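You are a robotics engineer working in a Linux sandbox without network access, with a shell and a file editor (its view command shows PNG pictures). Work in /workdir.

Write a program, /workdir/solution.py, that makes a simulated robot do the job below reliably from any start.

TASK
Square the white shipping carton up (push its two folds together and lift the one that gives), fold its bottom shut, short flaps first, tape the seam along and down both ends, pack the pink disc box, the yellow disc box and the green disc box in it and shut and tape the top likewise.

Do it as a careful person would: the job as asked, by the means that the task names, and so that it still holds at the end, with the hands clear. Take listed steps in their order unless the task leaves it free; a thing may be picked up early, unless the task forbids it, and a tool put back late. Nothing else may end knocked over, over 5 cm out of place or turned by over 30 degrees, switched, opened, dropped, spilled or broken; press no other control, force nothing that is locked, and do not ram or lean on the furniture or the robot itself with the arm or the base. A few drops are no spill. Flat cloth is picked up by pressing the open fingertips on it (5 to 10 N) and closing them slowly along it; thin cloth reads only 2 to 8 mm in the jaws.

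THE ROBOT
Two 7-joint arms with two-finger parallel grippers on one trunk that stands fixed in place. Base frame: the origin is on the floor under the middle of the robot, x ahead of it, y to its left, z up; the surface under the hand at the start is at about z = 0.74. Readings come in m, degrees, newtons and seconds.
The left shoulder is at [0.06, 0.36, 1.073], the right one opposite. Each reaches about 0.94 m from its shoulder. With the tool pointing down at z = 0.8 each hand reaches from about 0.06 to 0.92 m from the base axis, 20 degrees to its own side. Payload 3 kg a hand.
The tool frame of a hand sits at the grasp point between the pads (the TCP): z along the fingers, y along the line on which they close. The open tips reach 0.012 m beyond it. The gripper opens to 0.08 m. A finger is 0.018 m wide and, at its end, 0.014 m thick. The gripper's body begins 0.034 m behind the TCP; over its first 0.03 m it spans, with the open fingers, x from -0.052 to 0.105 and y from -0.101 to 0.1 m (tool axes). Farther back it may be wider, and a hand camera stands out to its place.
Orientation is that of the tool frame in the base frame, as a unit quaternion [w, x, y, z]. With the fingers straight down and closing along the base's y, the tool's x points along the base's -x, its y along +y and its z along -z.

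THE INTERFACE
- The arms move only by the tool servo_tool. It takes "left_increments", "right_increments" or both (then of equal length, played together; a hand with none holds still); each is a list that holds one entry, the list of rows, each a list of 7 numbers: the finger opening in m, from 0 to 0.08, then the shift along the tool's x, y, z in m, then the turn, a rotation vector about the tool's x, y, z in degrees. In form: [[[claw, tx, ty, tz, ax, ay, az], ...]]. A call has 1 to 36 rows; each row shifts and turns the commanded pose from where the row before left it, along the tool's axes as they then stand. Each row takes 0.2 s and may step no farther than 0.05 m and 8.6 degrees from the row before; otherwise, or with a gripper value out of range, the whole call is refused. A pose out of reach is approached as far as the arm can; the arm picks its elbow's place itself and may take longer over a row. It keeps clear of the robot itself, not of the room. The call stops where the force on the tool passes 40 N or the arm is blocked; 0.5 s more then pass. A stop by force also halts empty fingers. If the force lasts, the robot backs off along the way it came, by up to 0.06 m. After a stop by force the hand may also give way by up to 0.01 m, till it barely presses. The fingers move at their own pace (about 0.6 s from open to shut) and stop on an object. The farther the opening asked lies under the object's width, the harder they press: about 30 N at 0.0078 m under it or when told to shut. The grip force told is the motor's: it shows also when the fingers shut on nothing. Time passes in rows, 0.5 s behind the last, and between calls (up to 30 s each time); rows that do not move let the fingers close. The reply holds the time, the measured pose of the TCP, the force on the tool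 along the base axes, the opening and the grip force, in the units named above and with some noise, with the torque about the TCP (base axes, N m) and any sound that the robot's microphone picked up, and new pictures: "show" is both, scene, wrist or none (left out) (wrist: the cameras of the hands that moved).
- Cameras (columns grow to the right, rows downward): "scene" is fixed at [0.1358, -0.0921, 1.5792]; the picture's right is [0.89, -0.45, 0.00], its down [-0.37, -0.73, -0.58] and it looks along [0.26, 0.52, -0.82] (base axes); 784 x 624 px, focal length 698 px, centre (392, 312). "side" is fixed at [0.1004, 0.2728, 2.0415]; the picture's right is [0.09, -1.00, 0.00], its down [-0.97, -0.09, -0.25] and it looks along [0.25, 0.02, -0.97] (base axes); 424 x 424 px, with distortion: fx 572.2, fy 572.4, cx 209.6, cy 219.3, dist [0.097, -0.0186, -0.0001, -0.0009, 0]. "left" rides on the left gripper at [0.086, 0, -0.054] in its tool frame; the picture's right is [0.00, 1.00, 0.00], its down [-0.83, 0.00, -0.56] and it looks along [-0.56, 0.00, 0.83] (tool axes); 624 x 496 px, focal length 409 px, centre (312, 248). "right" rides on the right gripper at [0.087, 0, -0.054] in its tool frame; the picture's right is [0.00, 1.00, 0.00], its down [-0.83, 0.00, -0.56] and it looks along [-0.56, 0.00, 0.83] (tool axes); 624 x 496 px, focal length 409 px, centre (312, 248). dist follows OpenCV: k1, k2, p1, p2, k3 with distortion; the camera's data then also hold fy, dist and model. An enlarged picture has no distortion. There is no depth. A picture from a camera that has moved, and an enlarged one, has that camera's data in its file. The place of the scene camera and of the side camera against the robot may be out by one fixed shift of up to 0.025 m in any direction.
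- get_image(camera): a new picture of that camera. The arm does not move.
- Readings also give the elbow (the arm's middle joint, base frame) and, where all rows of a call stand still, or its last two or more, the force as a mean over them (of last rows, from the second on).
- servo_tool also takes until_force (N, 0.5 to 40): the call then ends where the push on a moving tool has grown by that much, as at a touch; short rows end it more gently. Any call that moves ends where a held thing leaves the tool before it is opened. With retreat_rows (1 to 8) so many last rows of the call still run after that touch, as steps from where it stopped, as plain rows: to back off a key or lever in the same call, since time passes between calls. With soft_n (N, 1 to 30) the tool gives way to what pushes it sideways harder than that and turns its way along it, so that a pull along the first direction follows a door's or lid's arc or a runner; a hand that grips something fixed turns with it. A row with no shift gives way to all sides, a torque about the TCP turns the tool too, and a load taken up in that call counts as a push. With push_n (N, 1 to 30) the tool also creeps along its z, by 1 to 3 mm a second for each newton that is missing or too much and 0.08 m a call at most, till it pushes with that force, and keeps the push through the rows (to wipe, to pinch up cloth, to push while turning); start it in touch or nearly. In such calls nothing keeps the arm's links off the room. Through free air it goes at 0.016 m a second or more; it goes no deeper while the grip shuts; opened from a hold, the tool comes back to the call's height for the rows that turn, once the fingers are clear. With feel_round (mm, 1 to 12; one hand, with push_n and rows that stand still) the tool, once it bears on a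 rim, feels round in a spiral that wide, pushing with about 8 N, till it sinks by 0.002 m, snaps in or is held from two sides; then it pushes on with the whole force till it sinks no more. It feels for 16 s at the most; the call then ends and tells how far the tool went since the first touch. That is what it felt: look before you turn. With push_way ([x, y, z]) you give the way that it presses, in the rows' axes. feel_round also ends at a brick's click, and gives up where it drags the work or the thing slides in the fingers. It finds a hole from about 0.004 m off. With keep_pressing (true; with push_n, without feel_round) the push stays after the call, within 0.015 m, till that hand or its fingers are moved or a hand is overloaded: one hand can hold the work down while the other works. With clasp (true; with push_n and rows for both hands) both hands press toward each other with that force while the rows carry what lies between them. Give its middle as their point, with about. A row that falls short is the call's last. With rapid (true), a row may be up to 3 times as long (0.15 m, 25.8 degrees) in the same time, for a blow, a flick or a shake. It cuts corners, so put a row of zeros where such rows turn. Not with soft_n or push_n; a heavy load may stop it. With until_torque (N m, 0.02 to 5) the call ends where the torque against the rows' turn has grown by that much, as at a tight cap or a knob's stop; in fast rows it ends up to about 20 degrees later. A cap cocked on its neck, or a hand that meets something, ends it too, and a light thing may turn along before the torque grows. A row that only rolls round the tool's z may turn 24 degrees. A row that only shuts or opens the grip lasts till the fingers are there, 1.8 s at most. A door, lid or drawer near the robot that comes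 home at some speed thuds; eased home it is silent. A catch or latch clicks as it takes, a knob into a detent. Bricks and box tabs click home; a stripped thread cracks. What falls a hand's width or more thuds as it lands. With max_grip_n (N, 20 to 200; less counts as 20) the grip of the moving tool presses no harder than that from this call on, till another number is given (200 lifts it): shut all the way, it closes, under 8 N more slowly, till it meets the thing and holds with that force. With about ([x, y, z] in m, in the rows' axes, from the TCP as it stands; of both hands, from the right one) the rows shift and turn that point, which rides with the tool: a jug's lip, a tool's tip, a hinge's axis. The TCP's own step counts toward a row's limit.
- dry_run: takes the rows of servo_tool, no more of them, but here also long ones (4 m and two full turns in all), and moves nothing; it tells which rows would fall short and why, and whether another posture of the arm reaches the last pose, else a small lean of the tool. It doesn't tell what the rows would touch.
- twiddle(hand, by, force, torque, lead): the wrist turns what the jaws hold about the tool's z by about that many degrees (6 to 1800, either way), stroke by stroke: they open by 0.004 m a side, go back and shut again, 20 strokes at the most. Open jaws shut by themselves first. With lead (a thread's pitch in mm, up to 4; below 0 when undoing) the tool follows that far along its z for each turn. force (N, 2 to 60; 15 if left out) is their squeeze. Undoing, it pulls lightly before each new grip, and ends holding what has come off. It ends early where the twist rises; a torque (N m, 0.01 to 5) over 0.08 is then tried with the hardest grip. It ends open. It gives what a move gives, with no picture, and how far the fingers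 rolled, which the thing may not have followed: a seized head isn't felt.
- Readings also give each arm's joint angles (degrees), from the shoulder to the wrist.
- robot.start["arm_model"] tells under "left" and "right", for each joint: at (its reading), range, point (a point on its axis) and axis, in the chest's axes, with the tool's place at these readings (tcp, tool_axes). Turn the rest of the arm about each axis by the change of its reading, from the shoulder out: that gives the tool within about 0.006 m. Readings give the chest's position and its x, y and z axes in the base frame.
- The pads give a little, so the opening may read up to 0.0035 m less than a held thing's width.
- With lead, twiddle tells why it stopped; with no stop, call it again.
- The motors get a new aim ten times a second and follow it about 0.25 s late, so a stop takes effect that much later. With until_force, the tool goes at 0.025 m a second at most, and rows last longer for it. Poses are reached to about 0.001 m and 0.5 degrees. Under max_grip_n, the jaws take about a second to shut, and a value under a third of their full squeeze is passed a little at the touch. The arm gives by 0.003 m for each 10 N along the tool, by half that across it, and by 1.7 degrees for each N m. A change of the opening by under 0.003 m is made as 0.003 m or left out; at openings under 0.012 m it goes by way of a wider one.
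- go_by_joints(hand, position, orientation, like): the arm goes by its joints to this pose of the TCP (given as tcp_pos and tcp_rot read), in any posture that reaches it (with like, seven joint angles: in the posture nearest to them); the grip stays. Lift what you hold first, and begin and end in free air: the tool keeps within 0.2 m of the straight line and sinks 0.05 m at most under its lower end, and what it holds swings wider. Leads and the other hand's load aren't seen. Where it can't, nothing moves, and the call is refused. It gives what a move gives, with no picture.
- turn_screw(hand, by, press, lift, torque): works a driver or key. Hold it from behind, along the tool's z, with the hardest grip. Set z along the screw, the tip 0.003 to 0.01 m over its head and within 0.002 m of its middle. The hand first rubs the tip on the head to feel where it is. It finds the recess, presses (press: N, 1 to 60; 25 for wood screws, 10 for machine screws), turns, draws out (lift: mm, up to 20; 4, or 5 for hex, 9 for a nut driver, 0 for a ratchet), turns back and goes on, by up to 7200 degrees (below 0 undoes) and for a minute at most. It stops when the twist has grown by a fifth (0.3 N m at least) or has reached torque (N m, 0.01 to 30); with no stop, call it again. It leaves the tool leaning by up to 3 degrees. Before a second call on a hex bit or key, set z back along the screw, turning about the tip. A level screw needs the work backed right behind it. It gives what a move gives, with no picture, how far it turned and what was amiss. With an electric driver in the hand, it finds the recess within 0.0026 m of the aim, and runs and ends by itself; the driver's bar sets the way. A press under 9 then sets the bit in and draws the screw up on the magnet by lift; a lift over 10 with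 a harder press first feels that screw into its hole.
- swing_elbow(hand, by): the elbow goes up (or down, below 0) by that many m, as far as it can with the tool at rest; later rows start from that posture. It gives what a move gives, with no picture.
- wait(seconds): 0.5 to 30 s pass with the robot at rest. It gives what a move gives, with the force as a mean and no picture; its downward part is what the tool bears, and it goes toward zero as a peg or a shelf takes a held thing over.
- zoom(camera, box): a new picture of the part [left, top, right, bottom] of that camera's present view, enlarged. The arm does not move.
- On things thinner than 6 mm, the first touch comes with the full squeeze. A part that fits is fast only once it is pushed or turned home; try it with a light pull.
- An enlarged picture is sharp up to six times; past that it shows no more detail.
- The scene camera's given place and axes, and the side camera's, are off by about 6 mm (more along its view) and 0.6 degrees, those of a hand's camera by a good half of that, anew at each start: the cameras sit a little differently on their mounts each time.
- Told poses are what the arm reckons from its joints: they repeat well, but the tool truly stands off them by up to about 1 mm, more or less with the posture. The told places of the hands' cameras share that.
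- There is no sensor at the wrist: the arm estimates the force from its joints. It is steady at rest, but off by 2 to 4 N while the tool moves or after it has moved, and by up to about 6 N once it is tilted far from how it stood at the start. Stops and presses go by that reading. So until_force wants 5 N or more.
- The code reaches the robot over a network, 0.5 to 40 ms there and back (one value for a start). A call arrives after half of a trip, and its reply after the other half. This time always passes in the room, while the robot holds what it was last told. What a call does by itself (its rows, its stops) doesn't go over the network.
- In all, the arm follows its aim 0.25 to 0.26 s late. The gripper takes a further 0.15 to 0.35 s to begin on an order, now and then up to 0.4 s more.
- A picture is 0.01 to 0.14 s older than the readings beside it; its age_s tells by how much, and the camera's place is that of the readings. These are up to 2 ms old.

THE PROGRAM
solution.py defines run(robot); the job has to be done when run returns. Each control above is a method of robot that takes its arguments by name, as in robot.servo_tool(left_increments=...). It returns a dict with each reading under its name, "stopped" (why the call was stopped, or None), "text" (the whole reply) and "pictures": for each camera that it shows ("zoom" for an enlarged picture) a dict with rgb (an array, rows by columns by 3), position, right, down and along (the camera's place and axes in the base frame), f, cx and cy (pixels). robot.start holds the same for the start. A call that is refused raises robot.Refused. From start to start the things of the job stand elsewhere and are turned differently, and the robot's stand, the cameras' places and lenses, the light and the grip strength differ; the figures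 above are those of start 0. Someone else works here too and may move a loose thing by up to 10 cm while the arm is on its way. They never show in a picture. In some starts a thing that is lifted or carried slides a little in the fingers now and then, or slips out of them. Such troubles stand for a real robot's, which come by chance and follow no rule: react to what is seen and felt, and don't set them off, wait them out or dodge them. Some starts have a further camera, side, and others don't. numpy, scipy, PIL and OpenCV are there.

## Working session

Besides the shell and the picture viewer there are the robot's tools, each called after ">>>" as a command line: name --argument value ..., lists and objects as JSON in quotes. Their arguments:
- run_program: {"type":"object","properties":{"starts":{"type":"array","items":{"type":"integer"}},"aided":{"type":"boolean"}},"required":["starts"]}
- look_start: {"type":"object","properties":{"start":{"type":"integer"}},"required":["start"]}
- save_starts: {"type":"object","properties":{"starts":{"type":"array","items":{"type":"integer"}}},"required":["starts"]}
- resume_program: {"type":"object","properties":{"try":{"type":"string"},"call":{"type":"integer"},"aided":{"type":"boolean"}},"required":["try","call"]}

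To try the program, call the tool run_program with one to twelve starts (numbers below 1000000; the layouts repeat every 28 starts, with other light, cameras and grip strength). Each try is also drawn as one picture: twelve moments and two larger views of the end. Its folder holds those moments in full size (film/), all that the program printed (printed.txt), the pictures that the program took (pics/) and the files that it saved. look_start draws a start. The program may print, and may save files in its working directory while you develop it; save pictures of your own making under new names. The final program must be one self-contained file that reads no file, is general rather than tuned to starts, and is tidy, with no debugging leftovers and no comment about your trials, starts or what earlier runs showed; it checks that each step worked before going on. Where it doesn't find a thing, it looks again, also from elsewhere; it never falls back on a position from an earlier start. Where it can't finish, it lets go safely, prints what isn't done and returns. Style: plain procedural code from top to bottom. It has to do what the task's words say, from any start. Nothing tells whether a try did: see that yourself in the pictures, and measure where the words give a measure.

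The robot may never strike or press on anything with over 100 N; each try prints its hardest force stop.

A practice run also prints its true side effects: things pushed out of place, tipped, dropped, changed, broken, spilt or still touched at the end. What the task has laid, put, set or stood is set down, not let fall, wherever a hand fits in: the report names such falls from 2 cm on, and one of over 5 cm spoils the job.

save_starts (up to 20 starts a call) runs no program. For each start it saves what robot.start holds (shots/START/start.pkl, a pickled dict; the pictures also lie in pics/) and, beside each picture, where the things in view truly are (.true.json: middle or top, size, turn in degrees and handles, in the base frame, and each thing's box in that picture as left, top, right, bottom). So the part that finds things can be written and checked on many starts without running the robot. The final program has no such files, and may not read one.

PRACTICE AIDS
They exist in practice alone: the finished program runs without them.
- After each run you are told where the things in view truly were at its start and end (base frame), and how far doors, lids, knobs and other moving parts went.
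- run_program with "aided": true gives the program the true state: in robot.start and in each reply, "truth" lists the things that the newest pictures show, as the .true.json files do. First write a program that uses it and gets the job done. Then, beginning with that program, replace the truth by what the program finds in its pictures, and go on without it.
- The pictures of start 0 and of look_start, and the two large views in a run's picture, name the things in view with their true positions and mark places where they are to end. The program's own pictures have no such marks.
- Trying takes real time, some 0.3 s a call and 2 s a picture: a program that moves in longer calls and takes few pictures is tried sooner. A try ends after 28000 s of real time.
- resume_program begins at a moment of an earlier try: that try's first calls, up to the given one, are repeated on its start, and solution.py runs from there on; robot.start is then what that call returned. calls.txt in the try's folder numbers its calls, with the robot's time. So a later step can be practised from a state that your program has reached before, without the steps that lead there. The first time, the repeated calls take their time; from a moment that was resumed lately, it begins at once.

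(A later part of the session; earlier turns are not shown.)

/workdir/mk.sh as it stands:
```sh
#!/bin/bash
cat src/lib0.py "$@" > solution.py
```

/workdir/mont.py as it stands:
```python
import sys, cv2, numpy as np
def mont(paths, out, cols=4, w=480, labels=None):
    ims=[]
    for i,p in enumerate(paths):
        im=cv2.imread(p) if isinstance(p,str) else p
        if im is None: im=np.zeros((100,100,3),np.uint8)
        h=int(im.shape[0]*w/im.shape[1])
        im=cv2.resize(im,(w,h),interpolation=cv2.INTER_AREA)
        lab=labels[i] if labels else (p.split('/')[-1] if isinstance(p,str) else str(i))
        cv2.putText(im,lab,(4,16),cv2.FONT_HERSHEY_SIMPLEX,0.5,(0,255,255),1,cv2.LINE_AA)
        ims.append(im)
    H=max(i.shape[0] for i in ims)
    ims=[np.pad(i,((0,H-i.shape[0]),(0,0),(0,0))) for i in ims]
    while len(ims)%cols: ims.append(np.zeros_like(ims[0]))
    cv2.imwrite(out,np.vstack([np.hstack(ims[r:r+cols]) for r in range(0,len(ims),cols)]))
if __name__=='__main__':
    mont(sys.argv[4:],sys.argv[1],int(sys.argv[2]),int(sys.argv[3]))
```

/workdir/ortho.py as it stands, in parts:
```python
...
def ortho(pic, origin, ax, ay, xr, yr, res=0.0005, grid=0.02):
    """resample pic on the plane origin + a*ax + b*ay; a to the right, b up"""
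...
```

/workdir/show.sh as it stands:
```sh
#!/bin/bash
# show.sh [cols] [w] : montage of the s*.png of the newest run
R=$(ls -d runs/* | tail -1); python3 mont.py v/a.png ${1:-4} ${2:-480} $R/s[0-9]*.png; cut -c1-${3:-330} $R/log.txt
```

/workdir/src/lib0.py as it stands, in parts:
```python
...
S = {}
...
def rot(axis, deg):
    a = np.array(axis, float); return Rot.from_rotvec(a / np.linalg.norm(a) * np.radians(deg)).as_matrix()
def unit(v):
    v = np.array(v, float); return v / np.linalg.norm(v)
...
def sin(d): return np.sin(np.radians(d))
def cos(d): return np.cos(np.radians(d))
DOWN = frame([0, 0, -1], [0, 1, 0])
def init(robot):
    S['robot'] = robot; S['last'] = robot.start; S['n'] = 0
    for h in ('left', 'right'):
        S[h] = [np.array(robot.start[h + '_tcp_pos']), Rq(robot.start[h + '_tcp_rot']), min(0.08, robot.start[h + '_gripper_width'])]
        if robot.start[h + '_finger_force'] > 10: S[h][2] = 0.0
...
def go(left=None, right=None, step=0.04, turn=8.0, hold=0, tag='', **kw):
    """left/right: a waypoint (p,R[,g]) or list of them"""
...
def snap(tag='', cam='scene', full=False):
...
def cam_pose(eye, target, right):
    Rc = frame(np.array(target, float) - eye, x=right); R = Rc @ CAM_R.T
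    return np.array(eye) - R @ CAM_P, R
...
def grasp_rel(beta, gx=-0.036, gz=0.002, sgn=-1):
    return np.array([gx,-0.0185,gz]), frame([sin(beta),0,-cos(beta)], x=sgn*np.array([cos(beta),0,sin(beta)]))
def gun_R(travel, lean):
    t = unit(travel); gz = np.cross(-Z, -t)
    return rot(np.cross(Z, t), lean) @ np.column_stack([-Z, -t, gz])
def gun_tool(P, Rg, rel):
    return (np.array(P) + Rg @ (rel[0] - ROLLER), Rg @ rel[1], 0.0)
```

View /workdir/v/a.png

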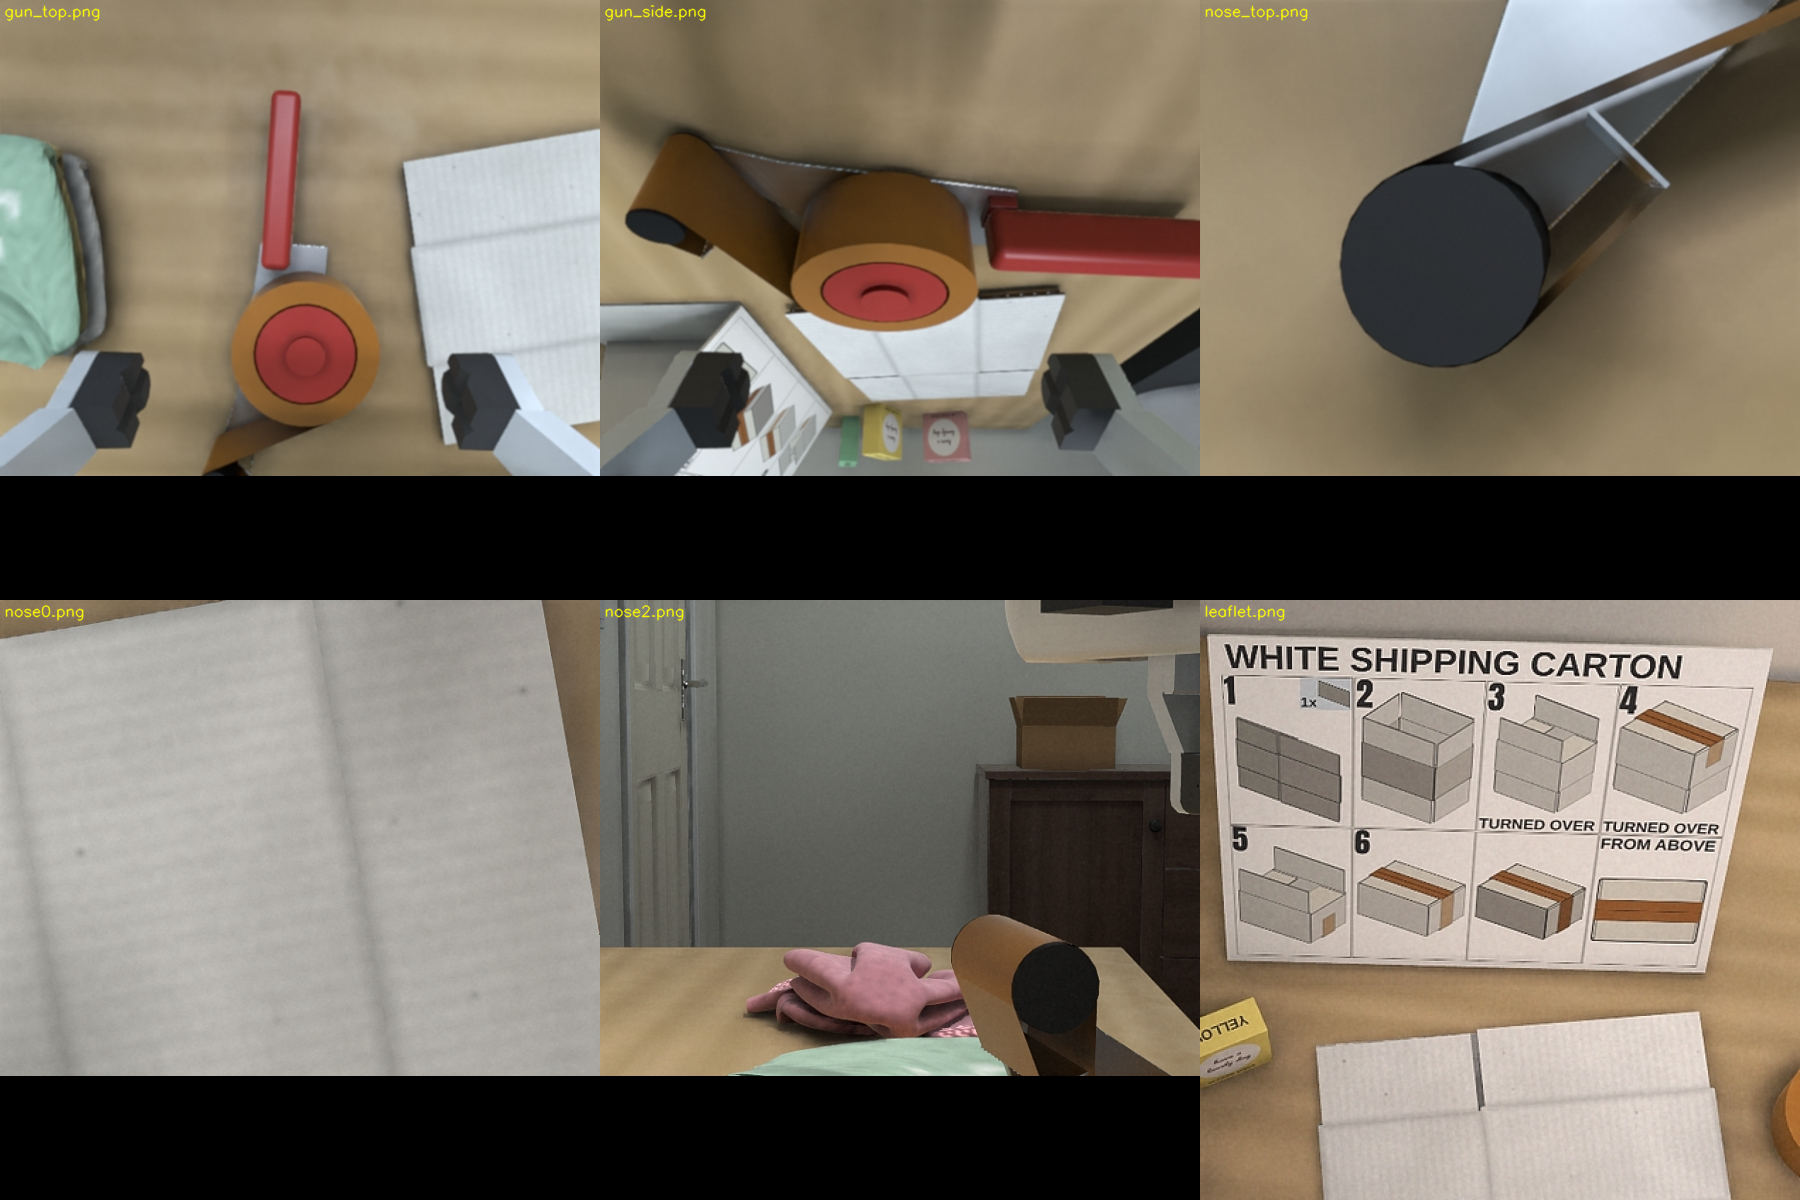

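```bash
cd /workdir; python3 mont.py v/a.png 3 620 runs/012_start22/s0[5-9]*.png runs/012_start22/s11*.png; cat runs/012_start22/printed.txt | cut -c1-600 | head -30
```

```text
(no output)
```

View /workdir/v/a.png

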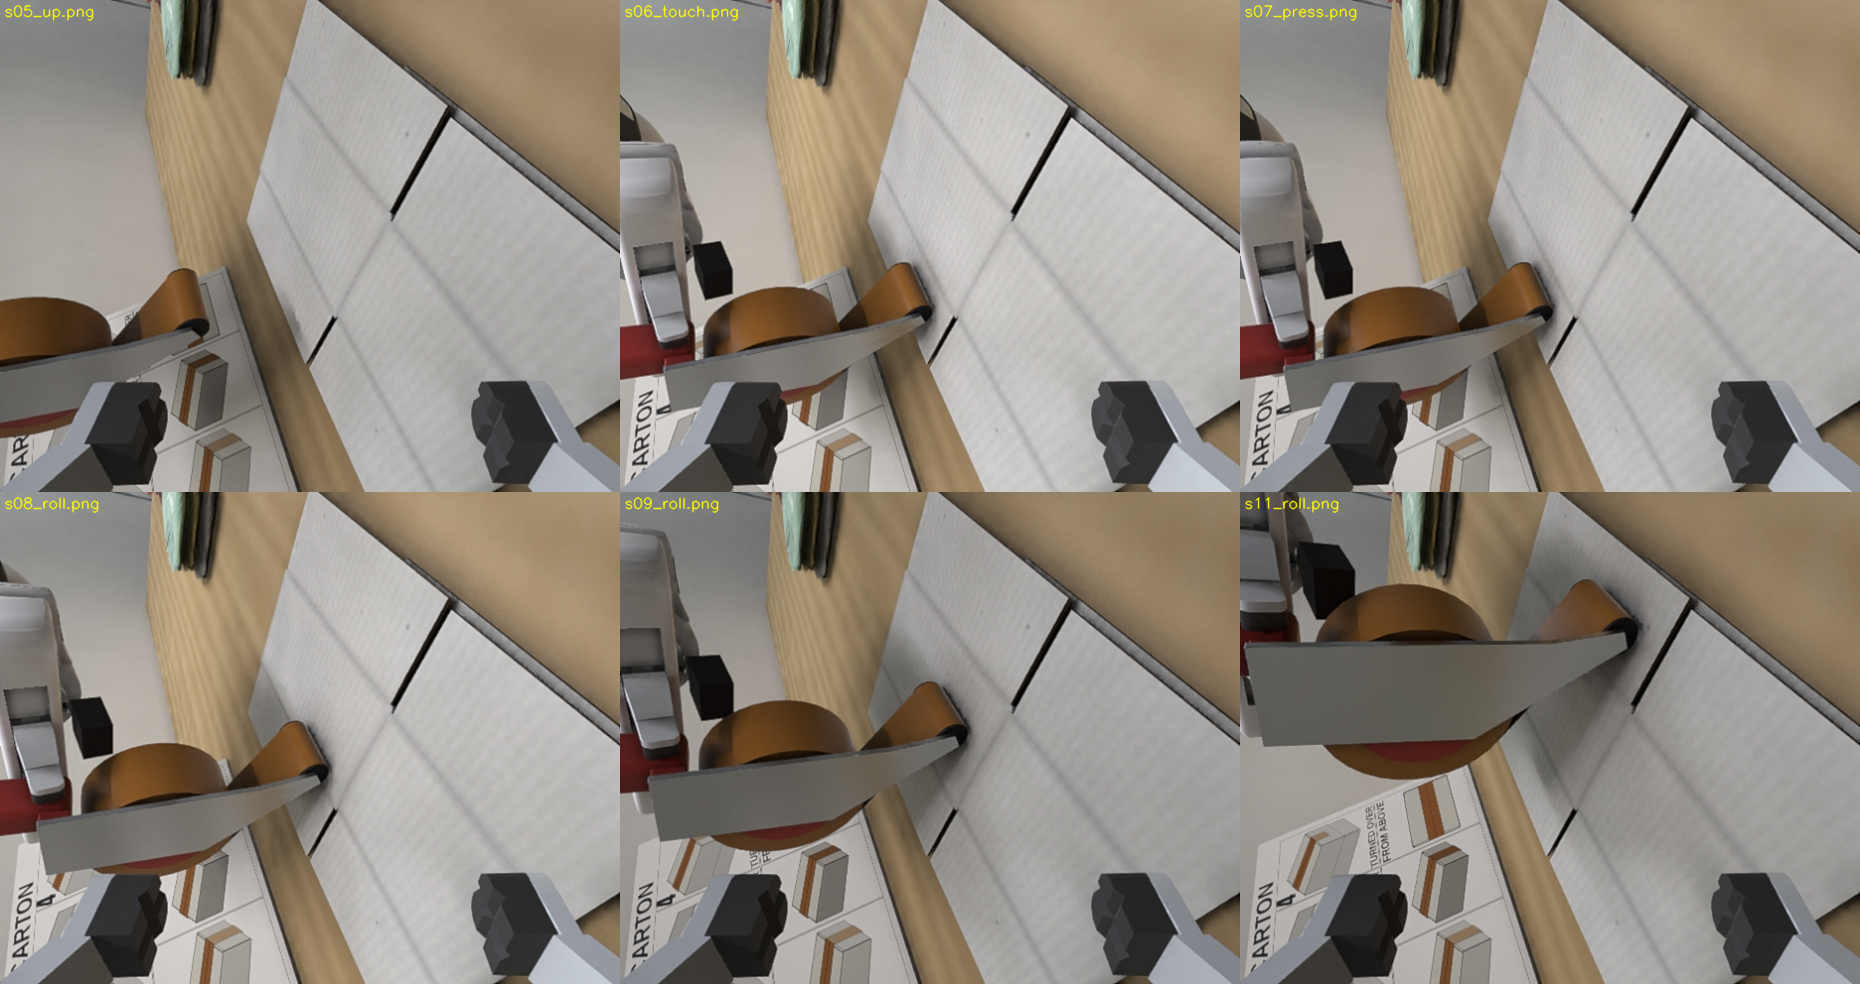

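```bash
cd /workdir; cat > src/e3.py <<'EOF'
def run(robot):
    init(robot); S['watch']=('red tape gun',); S['joints']=0
    G = np.array([0.589,-0.186,0.769]); Rg = rot(Z,10)
    rel = grasp_rel(12, gx=-0.035)
    p, R = G + Rg@rel[0], Rg@rel[1]
    go(([0.4,0.42,1.1],DOWN), (p+0.1*Z, R, 0.045))
    go(right=(p, R), step=0.015, tag='at')
    go(right=(p,R,0.0), hold=4, tag='grip')
    go(right=(p+0.03*Z,R), step=0.005, hold=2, tag='lift')
    go(right=(p+0.2*Z,R), step=0.012, tag='lift')
    t = unit([-1,0,0])
    go(right=gun_tool([0.62,0.10,0.85], gun_R(t,0), rel), turn=4, tag='up', hold=2)
    go(left=cam_pose([0.55,0.36,0.98],[0.60,0.10,0.76],[1,0,0])); snap('up','left')
    for lean, d in ((-25,1),(-37,1),(30,1),(0,-1),(55,1)):
        x0 = 0.62 if d>0 else 0.55
        go(right=gun_tool([x0,0.10,0.80], gun_R(t,lean), rel), step=0.01, turn=4)
        go(right=gun_tool([x0,0.10,0.77], gun_R(t,lean), rel), step=0.01, hold=2, tag='near')
        go(right=gun_tool([x0,0.10,0.75], gun_R(t,lean), rel), step=0.002, until_force=5, tag='touch %d'%lean)
        p,R,_=S['right']
        go(right=(p-0.005*Z,R), hold=10, tag='press'); snap('press%d'%lean,'left')
        go(right=(p-0.005*Z+0.06*d*t,R), step=0.005, hold=2, tag='roll'); snap('roll%d'%lean,'left')
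        go(right=(p+0.02*Z+0.06*d*t,R), step=0.005, hold=2, tag='lift'); snap('lift%d'%lean,'left')
EOF
./mk.sh src/e3.py
```

```text
(no output)
```

>>> run_program --starts '[22]' --aided true

```text
start 22: the program ran to its end; ended at 94 s after 53 calls; force stops 0; side effects: tape gun is still touched; picture: runs/013_start22/film.png
truly, at the start (base frame, m): white shipping carton middle [0.57, 0.19, 0.741], turned -90.0 degrees; disc box middle [0.439, 0.422, 0.778], turned 115.0 degrees; white shipping carton inside top [0.525, 0.19, 0.813], turned -90.0 degrees; disc box middle [0.542, 0.429, 0.778], turned 42.0 degrees; disc box middle [0.754, 0.37, 0.778], turned 150.0 degrees; white shipping carton back bottom flap middle [0.485, 0.05, 0.75], turned to 0.0 degrees (shut 90.0, open 0.0); white shipping carton right bottom flap middle [0.488, 0.02, 0.744], turned to -0.0 degrees (shut 90.0, open 0.0); white shipping carton back wall middle [0.57, 0.05, 0.75], turned to 178.0 degrees (shut 90.0, open 0.0); white shipping carton right wall middle [0.57, 0.02, 0.744], turned to 2.0 degrees (shut 90.0, open 0.0); white shipping carton back top flap middle [0.655, 0.05, 0.75], turned to 0.0 degrees (shut 90.0, open 0.0); white shipping carton right top flap middle [0.652, 0.02, 0.744], turned to -0.0 degrees (shut 90.0, open 0.0); red tape gun middle [0.589, -0.186, 0.769], turned 10.0 degrees; white shipping carton front bottom flap middle [0.485, 0.19, 0.741], turned to 0.0 degrees (shut 90.0, open 0.0); white shipping carton left bottom flap middle [0.488, 0.22, 0.747], turned to 0.0 degrees (shut 90.0, open 0.0); white shipping carton left wall middle [0.57, 0.22, 0.747], turned to 2.0 degrees (shut 90.0, open 0.0); white shipping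 carton front top flap middle [0.655, 0.19, 0.741], turned to 0.0 degrees (shut 90.0, open 0.0)
truly, at the end (base frame, m): white shipping carton middle [0.57, 0.19, 0.741], turned -90.0 degrees; disc box middle [0.439, 0.422, 0.778], turned 115.0 degrees; white shipping carton inside top [0.525, 0.19, 0.813], turned -90.0 degrees; disc box middle [0.542, 0.429, 0.778], turned 42.0 degrees; disc box middle [0.754, 0.37, 0.778], turned 150.0 degrees; red tape gun middle [0.473, 0.101, 0.904], turned 0.0 degrees; white shipping carton back bottom flap middle [0.485, 0.05, 0.75], turned to 0.0 degrees (shut 90.0, open 0.0); white shipping carton right bottom flap middle [0.488, 0.02, 0.744], turned to -0.0 degrees (shut 90.0, open 0.0); white shipping carton front bottom flap middle [0.485, 0.19, 0.742], turned to 0.1 degrees (shut 90.0, open 0.0); white shipping carton left wall middle [0.57, 0.22, 0.747], turned to 2.0 degrees (shut 90.0, open 0.0); white shipping carton left bottom flap middle [0.488, 0.22, 0.747], turned to 0.0 degrees (shut 90.0, open 0.0); white shipping carton back wall middle [0.57, 0.05, 0.75], turned to 178.0 degrees (shut 90.0, open 0.0); white shipping carton left top flap middle [0.652, 0.22, 0.747], turned to 0.0 degrees (shut 90.0, open 0.0); white shipping carton right wall middle [0.57, 0.02, 0.744], turned to 2.0 degrees (shut 90.0, open 0.0); white shipping carton front top flap middle [0.655, 0.19, 0.742], turned to 0.1 degrees (shut 90.0, open 0.0); white shipping carton back top flap middle [0.655, 0.05, 0.75], turned to 0.4 degrees (shut 90.0, open 0.0)
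truly, parts that move: white shipping carton back bottom flap turns from 90 (shut) to 0 (open) degrees: 0 at the start, 0 to 0 on the way, 0 at the end; white shipping carton right bottom flap turns from 90 (shut) to 0 (open) degrees: -0 at the start, -0 to -0 on the way, -0 at the end; white shipping carton back wall turns from 90 (shut) to 0 (open) degrees: 178 at the start, 178 to 178 on the way, 178 at the end; white shipping carton right wall turns from 90 (shut) to 0 (open) degrees: 2 at the start, 2 to 2 on the way, 2 at the end; white shipping carton back top flap turns from 90 (shut) to 0 (open) degrees: 0 at the start, 0 to 0.4 on the way, 0.4 at the end; white shipping carton right top flap turns from 90 (shut) to 0 (open) degrees: -0 at the start, -0 to -0 on the way, 0 at the end; white shipping carton front bottom flap turns from 90 (shut) to 0 (open) degrees: 0 at the start, 0 to 0.1 on the way, 0.1 at the end; white shipping carton left bottom flap turns from 90 (shut) to 0 (open) degrees: 0 at the start, 0 to 0 on the way, 0 at the end
```

```bash
cd /workdir; ./show.sh 4 470 260
```

```text
[] t=2.2 | L p=[0.4, 0.42, 1.1] e=[0.0, -0.2, 0.2] F=[-0.3, 0.1, 0.3] T=[0.01, 0.05, -0.01] g=0.0801/0 | R p=[0.558, -0.21, 0.872] e=[0.2, 0.6, 0.5] F=[0.0, 0.3, 0.2] T=[-0.01, 0.2, 0.09] g=0.0451/0
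[at] t=4.1 | R p=[0.557, -0.21, 0.771] e=[-0.6, 0.4, 0.3] F=[-0.5, 0.4, 0.9] T=[-0.07, 0.2, 0.12] g=0.0451/0
[grip] t=6.0 | R p=[0.558, -0.21, 0.771] e=[0.6, -0.0, 0.1] F=[0.1, 0.6, 1.1] T=[-0.22, 0.27, 0.1] g=0.0218/31
[lift] t=8.1 | R p=[0.557, -0.211, 0.801] e=[-0.7, -0.5, 0.0] F=[-0.5, 0.2, -3.8] T=[-0.36, 0.35, -0.02] g=0.0218/31
[lift] t=11.6 | R p=[0.558, -0.21, 0.972] e=[-0.0, -0.0, 0.6] F=[0.8, 0.3, -3.2] T=[-0.28, 0.61, 0.08] g=0.0218/31
[up] t=18.9 | R p=[0.652, 0.098, 1.025] e=[0.1, -0.1, -0.7] F=[0.7, -2.2, -5.8] T=[0.08, 0.2, 0.31] g=0.0218/31
[] t=21.7 | L p=[0.563, 0.263, 0.952] e=[-0.3, -0.3, -0.1] F=[0.8, 1.0, 0.6] T=[-0.2, 0.19, -0.14] g=0.0801/0
   <up> lw=2 lbf=0 ltf=0 fbf=0 ftf=0 btf=0 bw=178 rtf=-0 bbf=0 rw=2 | red tape gun [0.67, 0.1, 0.992] yaw 147.0 tilt 90 [0.838, 1.145]
[] t=24.4 | R p=[0.723, 0.098, 0.945] e=[-0.3, 0.2, -1.2] F=[0.5, -2.5, -5.8] T=[0.21, 0.1, 0.24] g=0.0218/31
[near] t=25.9 | R p=[0.723, 0.098, 0.915] e=[-0.4, -0.1, -0.7] F=[0.9, -1.4, -7.0] T=[0.29, 0.07, 0.28] g=0.0218/31
[touch -25] t=27.9 | R p=[0.723, 0.098, 0.907] e=[0.0, 0.0, 0.0] F=[-1.1, -2.4, -5.8] T=[0.27, 0.17, -0.01] g=0.0218/31
     !! stopped in row 7 (right hand): the force on the tool changed by as much as was asked; the commanded pose now lies on the row's line, as far along as the tool got
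[press] t=30.6 | R p=[0.723, 0.098, 0.906] e=[0.1, 0.4, 3.9] F=[-0.3, -2.2, 0.7] T=[0.34, 0.85, 0.09] g=0.0218/31
   <press-25> btf=0 rtf=-0 ftf=0 lw=2 ltf=0 lbf=0 bw=178 fbf=-0 rw=2 bbf=0 | red tape gun [0.724, 0.1, 0.868] yaw -180.0 tilt 90 [0.702, 1.033]
[roll] t=33.9 | R p=[0.664, 0.098, 0.905] e=[0.8, 0.8, 2.9] F=[1.9, -2.0, 3.7] T=[0.07, 0.86, 0.27] g=0.0221/32
   <roll-25> btf=0 rtf=-0 ftf=0 bw=178 ltf=0 rw=2 lw=2 lbf=0 fbf=0 bbf=0 | red tape gun [0.664, 0.101, 0.867] yaw 180.0 tilt 90 [0.702, 1.032]
[lift] t=35.9 | R p=[0.663, 0.098, 0.927] e=[-0.3, 0.8, -0.3] F=[2.3, -2.5, -5.0] T=[0.03, 0.23, 0.35] g=0.0218/31
   <lift-25> btf=0 rtf=-0 bw=178 ftf=0 lw=2 ltf=0 rw=2 lbf=0 fbf=0 bbf=0 | red tape gun [0.664, 0.101, 0.888] yaw -180.0 tilt 90 [0.723, 1.054]
[] t=38.4 | R p=[0.751, 0.099, 0.922] e=[-0.2, 0.9, 0.6] F=[1.4, -1.4, -5.5] T=[0.16, 0.05, 0.26] g=0.0218/31
[near] t=40.0 | R p=[0.751, 0.099, 0.892] e=[-0.1, 1.3, 0.4] F=[0.5, -2.8, -5.7] T=[0.08, 0.09, 0.16] g=0.0218/31
[touch -37] t=42.0 | R p=[0.751, 0.099, 0.883] e=[0.0, 0.0, 0.0] F=[0.8, -2.9, -4.0] T=[0.06, 0.11, 0.16] g=0.0218/31
     !! stopped in row 7 (right hand): the force on the tool changed by as much as was asked; the commanded pose now lies on the row's line, as far along as the tool got
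[press] t=44.7 | R p=[0.751, 0.099, 0.88] e=[-0.1, 0.1, 2.8] F=[1.5, -2.9, 1.6] T=[0.07, 0.84, 0.39] g=0.0221/31
   <press-37> btf=0 rtf=-0 ftf=0 ltf=0 lw=2 lbf=0 bw=178 fbf=0 rw=2 bbf=0 | red tape gun [0.744, 0.102, 0.843] yaw -180.0 tilt 90 [0.684, 1.002]
[roll] t=48.0 | R p=[0.691, 0.098, 0.878] e=[-0.2, -0.9, 0.9] F=[2.6, -2.4, 2.4] T=[0.12, 1.07, 0.43] g=0.0221/31
   <roll-37> btf=0 rtf=-0 ftf=0 ltf=0 bw=178 rw=2 lw=2 lbf=0 fbf=0 bbf=0 | red tape gun [0.683, 0.101, 0.841] yaw 180.0 tilt 90 [0.683, 1.0]
[lift] t=50.0 | R p=[0.691, 0.099, 0.901] e=[-0.2, -0.2, -1.9] F=[1.9, -1.7, -5.6] T=[0.08, 0.07, 0.32] g=0.0218/31
   <lift-37> btf=0 rtf=-0 ftf=0 ltf=0 bw=178 lw=2 rw=2 lbf=0 fbf=0 bbf=0 | red tape gun [0.685, 0.101, 0.863] yaw -180.0 tilt 90 [0.703, 1.024]
[] t=54.0 | R p=[0.558, 0.098, 0.965] e=[-1.4, 0.2, -3.3] F=[0.4, -1.0, -5.1] T=[0.06, 0.32, 0.16] g=0.0218/32
[near] t=55.5 | R p=[0.559, 0.099, 0.935] e=[-1.1, 0.6, -3.2] F=[0.3, -0.8, -5.3] T=[0.03, 0.31, 0.28] g=0.0218/31
[touch 30] t=57.1 | R p=[0.558, 0.099, 0.931] e=[0.0, 0.0, 0.0] F=[0.2, -1.0, -3.8] T=[0.01, 0.18, 0.24] g=0.0218/31
     !! stopped in row 5 (right hand): the force on the tool changed by as much as was asked; the commanded pose now lies on the row's line, as far along as the tool got
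[press] t=59.8 | R p=[0.558, 0.099, 0.93] e=[0.0, 0.4, 3.6] F=[-0.5, -1.3, 4.6] T=[0.02, -0.25, 0.34] g=0.0218/32
   <press30> bw=178 bbf=0 rw=2 lw=2 btf=0 rbf=-0 fbf=0 lbf=0 rtf=0 ltf=0 ftf=0 | red tape gun [0.591, 0.101, 0.91] yaw 0.0 tilt 90 [0.746, 1.073]
[roll] t=63.2 | R p=[0.5, 0.098, 0.929] e=[1.2, -1.0, 2.7] F=[2.5, -2.2, 3.5] T=[0.14, -0.43, 0.25] g=0.0218/31
   <roll30> bbf=0 bw=178 rbf=-0 lw=2 fbf=0 rw=2 lbf=0 ltf=0 ftf=0 btf=0 rtf=0 | red tape gun [0.533, 0.1, 0.909] yaw 0.0 tilt 90 [0.746, 1.072]
[lift] t=65.1 | R p=[0.498, 0.098, 0.951] e=[0.2, -1.1, -0.2] F=[1.1, -1.7, -5.5] T=[0.0, 0.39, 0.2] g=0.0218/31
   <lift30> bbf=0 lw=2 bw=178 rbf=-0 lbf=0 ltf=0 fbf=0 rw=2 ftf=0 btf=0 rtf=0 | red tape gun [0.531, 0.1, 0.93] yaw 0.0 tilt 90 [0.766, 1.094]
[] t=67.5 | R p=[0.583, 0.097, 0.975] e=[1.1, -1.1, -1.1] F=[1.1, -0.5, -6.1] T=[0.11, 0.13, 0.51] g=0.0218/31
[near] t=69.0 | R p=[0.583, 0.098, 0.945] e=[0.8, -0.4, -0.9] F=[2.2, -2.1, -6.2] T=[0.25, 0.2, 0.45] g=0.0218/31
[touch 0] t=70.7 | R p=[0.583, 0.097, 0.939] e=[0.0, 0.0, 0.0] F=[2.2, -1.9, -5.5] T=[0.16, 0.35, 0.31] g=0.0218/31
     !! stopped in row 6 (right hand): the force on the tool changed by as much as was asked; the commanded pose now lies on the row's line, as far along as the tool got
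[press] t=73.4 | R p=[0.583, 0.097, 0.939] e=[0.5, 0.0, 4.8] F=[3.0, -2.0, 5.0] T=[0.1, 0.56, 0.41] g=0.0218/31
   <press0> bw=178 btf=0 lw=2 rw=2 bbf=0 rtf=0 lbf=0 ltf=0 ftf=0 rbf=-0 fbf=0 | red tape gun [0.6, 0.1, 0.904] yaw 161.0 tilt 90 [0.75, 1.058]
[roll] t=76.8 | R p=[0.641, 0.098, 0.938] e=[-1.2, 1.0, 4.2] F=[1.1, -1.4, 6.6] T=[-0.11, 0.74, 0.43] g=0.0218/31
   <roll0> btf=0 bw=178 lw=2 rtf=0 ftf=0 rw=2 lbf=0 ltf=0 fbf=0 bbf=0 rbf=-0 | red tape gun [0.658, 0.101, 0.904] yaw 171.0 tilt 90 [0.749, 1.058]
[lift] t=78.7 | R p=[0.642, 0.097, 0.958] e=[-0.4, 0.1, -0.7] F=[-0.1, -2.0, -4.6] T=[0.18, 0.19, 0.1] g=0.0218/31
   <lift0> lw=2 btf=0 lbf=0 bw=178 ltf=0 rtf=0 fbf=0 ftf=0 rw=2 bbf=0 rbf=-0 | red tape gun [0.659, 0.1, 0.924] yaw 173.0 tilt 90 [0.77, 1.078]
[] t=82.5 | R p=[0.493, 0.097, 0.926] e=[-1.2, -0.6, -1.0] F=[0.4, -1.6, -5.5] T=[0.25, 0.43, 0.31] g=0.0218/31
[near] t=84.0 | R p=[0.494, 0.098, 0.896] e=[0.0, 0.4, -1.0] F=[0.6, -1.4, -6.5] T=[0.12, 0.43, 0.35] g=0.0218/31
[touch 55] t=85.8 | R p=[0.494, 0.098, 0.889] e=[0.0, 0.0, 0.0] F=[-1.2, -0.9, -3.6] T=[0.0, 0.25, 0.16] g=0.0218/31
     !! stopped in row 6 (right hand): the force on the tool changed by as much as was asked; the commanded pose now lies on the row's line, as far along as the tool got
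[press] t=88.5 | R p=[0.494, 0.098, 0.886] e=[0.8, 0.5, 2.0] F=[-0.5, -0.7, 2.4] T=[0.09, -0.48, 0.26] g=0.0218/31
   <press55> bbf=0 rbf=-0 bw=178 fbf=0 rw=2 lbf=0 lw=2 btf=0 rtf=0 ltf=0 ftf=0 | red tape gun [0.533, 0.101, 0.882] yaw 0.0 tilt 90 [0.746, 1.019]
[roll] t=91.9 | R p=[0.436, 0.098, 0.886] e=[1.9, 0.0, 1.7] F=[2.3, -1.6, 0.8] T=[0.14, -0.53, 0.39] g=0.0218/31
   <roll55> bbf=0 rbf=-0 fbf=0 lbf=0 bw=178 lw=2 rw=2 ltf=0 ftf=0 btf=0 rtf=0 | red tape gun [0.474, 0.1, 0.882] yaw 0.0 tilt 90 [0.747, 1.018]
[lift] t=93.8 | R p=[0.435, 0.098, 0.91] e=[1.2, 0.4, 0.2] F=[0.3, -1.4, -5.3] T=[0.03, 0.47, 0.25] g=0.0218/31
   <lift55> bbf=0 rbf=-0 fbf=0 lw=2 lbf=0 bw=178 ltf=0 rw=2 ftf=0 btf=0 rtf=0 | red tape gun [0.473, 0.101, 0.904] yaw 0.0 tilt 90 [0.765, 1.043]
```

View /workdir/v/a.png

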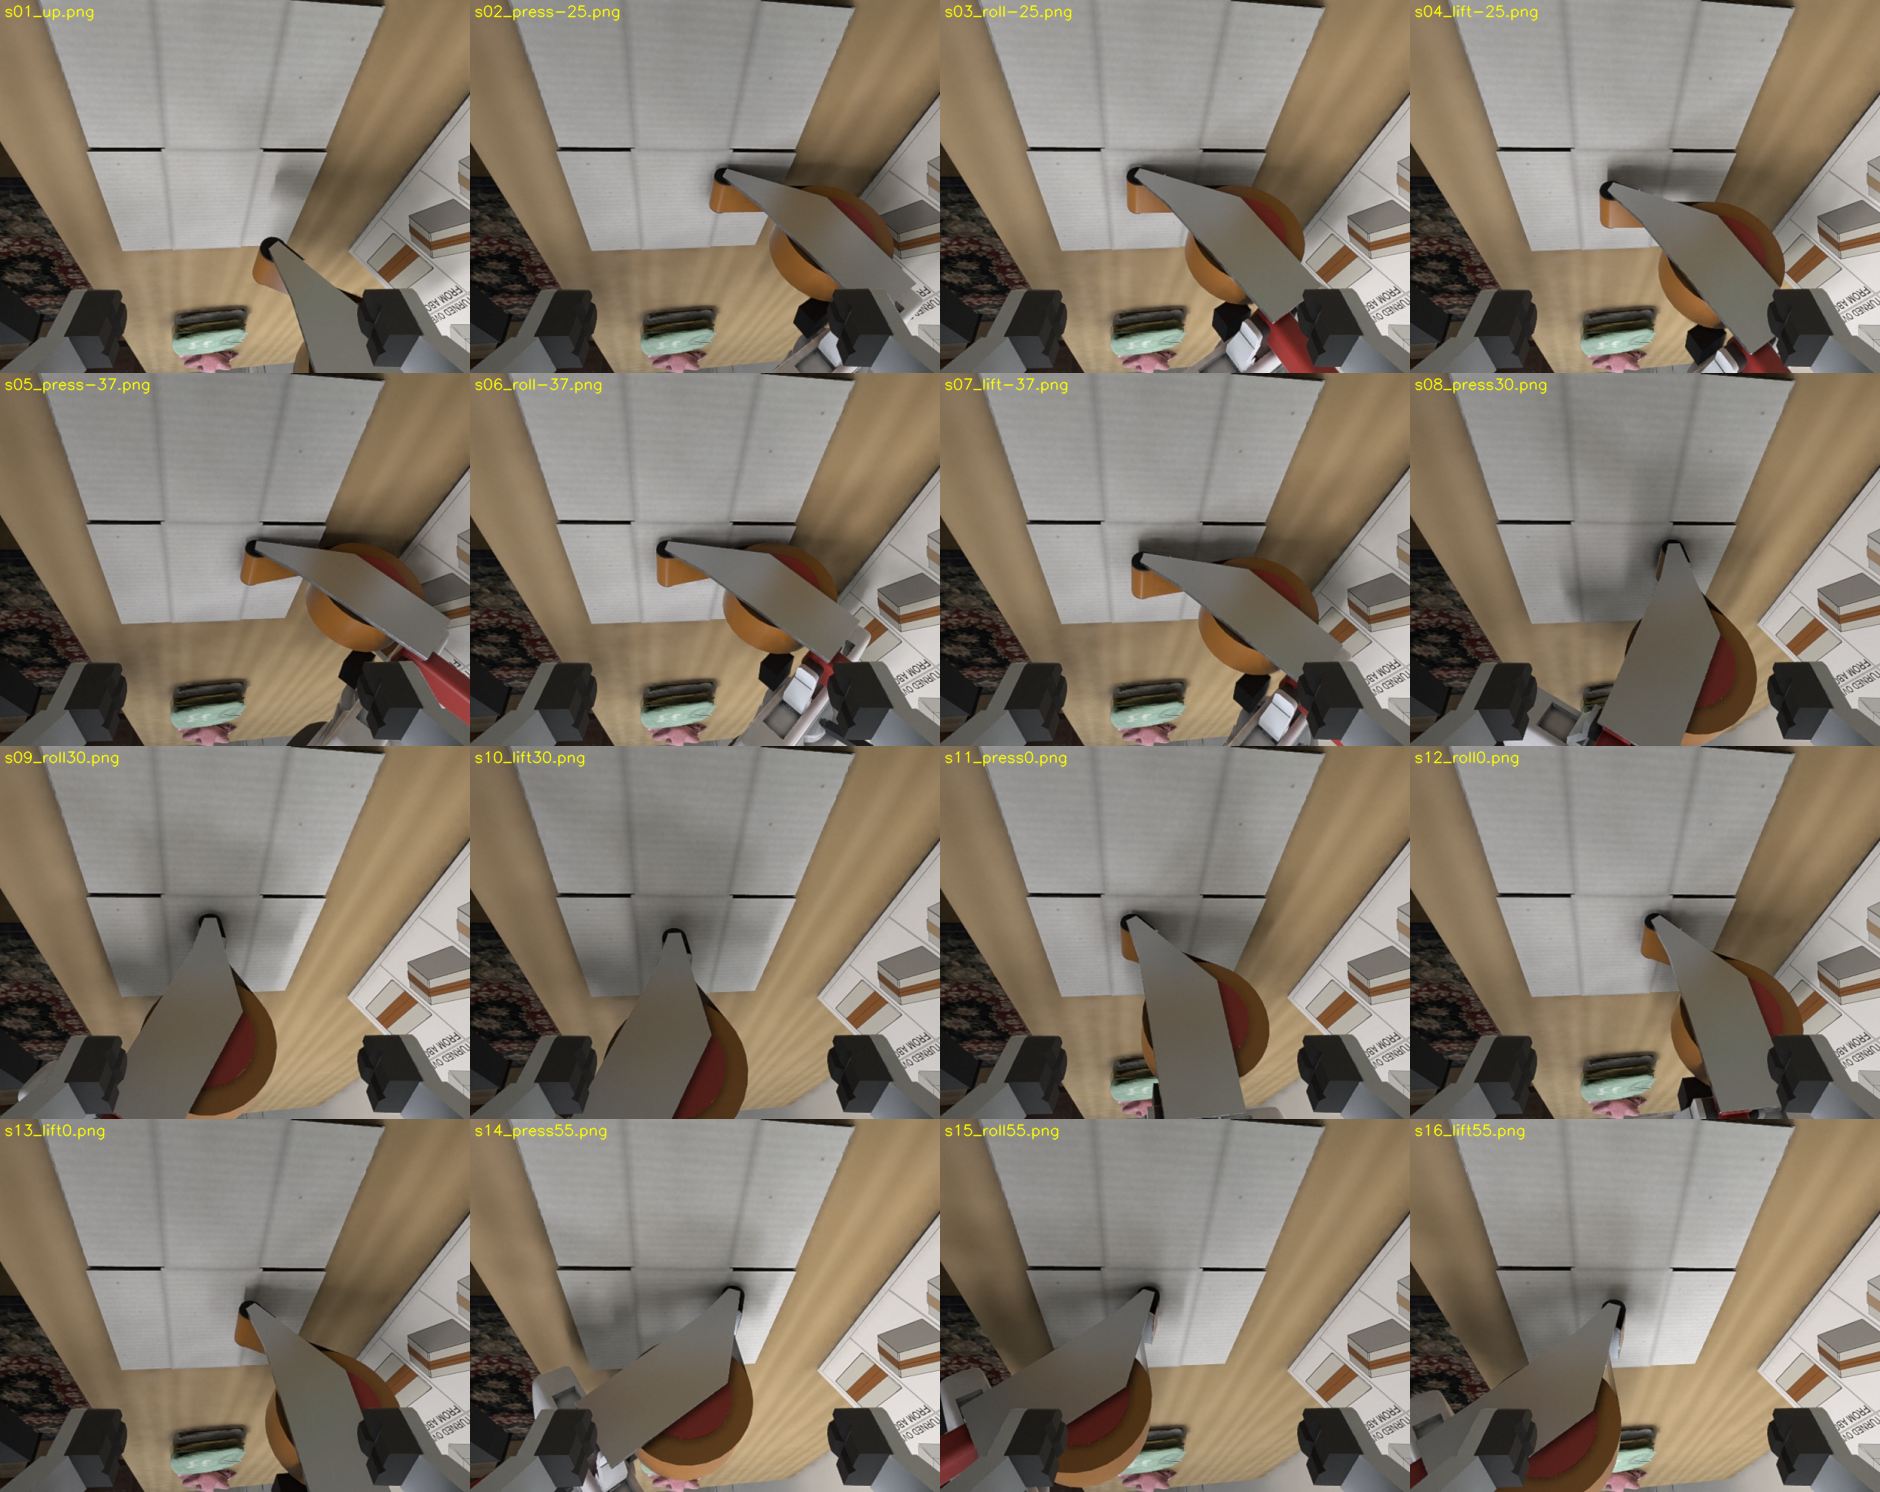

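```bash
cd /workdir; cat > lay.py <<'EOF'
import json,glob,pickle,numpy as np,cv2
from ortho import ortho
def things(s):
    T={}; boxes=[]
    for f in glob.glob('shots/%d/pics/*.true.json'%s):
        for t in json.load(open(f))['things']:
            if t['name']=='disc box':
                if not any(np.allclose(t['centre'],b['centre']) for b in boxes): boxes.append(t)
            else: T[t['name']]=t
    return T,boxes
if __name__=='__main__':
  ims=[]
  for s in range(28):
    st=pickle.load(open('shots/%d/start.pkl'%s,'rb')); res=0.004
    a=ortho(st['pictures']['scene'],[0,0,0.74],[0,-1,0],[1,0,0],(-0.7,0.75),(0.15,1.1),res,0)
    b=ortho(st['pictures']['side'],[0,0,0.74],[0,-1,0],[1,0,0],(-0.7,0.75),(0.15,1.1),res,0)
    im=np.where(a.sum(2,keepdims=True)>0,a,b).copy()
    P=lambda p:(int((0.7-p[1])/res),int((1.1-p[0])/res))
    T,boxes=things(s)
    def rect(c,yaw,x0,x1,y0,y1,col):
        u=np.array([np.cos(np.radians(yaw)),np.sin(np.radians(yaw))]); w=np.array([-u[1],u[0]])
        cv2.polylines(im,[np.array([P(np.array(c[:2])+u*x+w*y) for x,y in((x0,y0),(x1,y0),(x1,y1),(x0,y1))])],True,col,1)
    c=T['white shipping carton']; rect(c['centre'],c['yaw'],-.1,.24,-.12,.12,(255,0,0))
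    for b in boxes: rect(b['centre'],b['yaw'],-.038,.038,-.016,.016,(255,0,255))
    if 'red tape gun' in T: g=T['red tape gun']; rect(g['centre'],g['yaw'],-.153,.153,-.063,.063,(0,0,255))
    if 'leaflet' in T: g=T['leaflet']; rect(g['centre'],g['yaw'],-g['size'][0]/2,g['size'][0]/2,-g['size'][1]/2,g['size'][1]/2,(0,255,0))
    cv2.line(im,P((0.5,0.7)),P((0.5,-0.75)),(0,255,255),1); cv2.line(im,P((0.15,0)),P((1.1,0)),(0,255,255),1)
    cv2.putText(im,str(s),(2,16),0,0.6,(0,255,255),2); ims.append(im)
  ims+= [np.zeros_like(im)]*2
  cv2.imwrite('v/a.png',np.vstack([np.hstack(ims[i:i+5]) for i in range(0,30,5)]))
EOF
python3 lay.py
```

```text
Traceback (most recent call last):
  File "/workdir/lay.py", line 23, in <module>
    c=T['white shipping carton']; rect(c['centre'],c['yaw'],-.1,.24,-.12,.12,(255,0,0))
      ~^^^^^^^^^^^^^^^^^^^^^^^^^
KeyError: 'white shipping carton'
```

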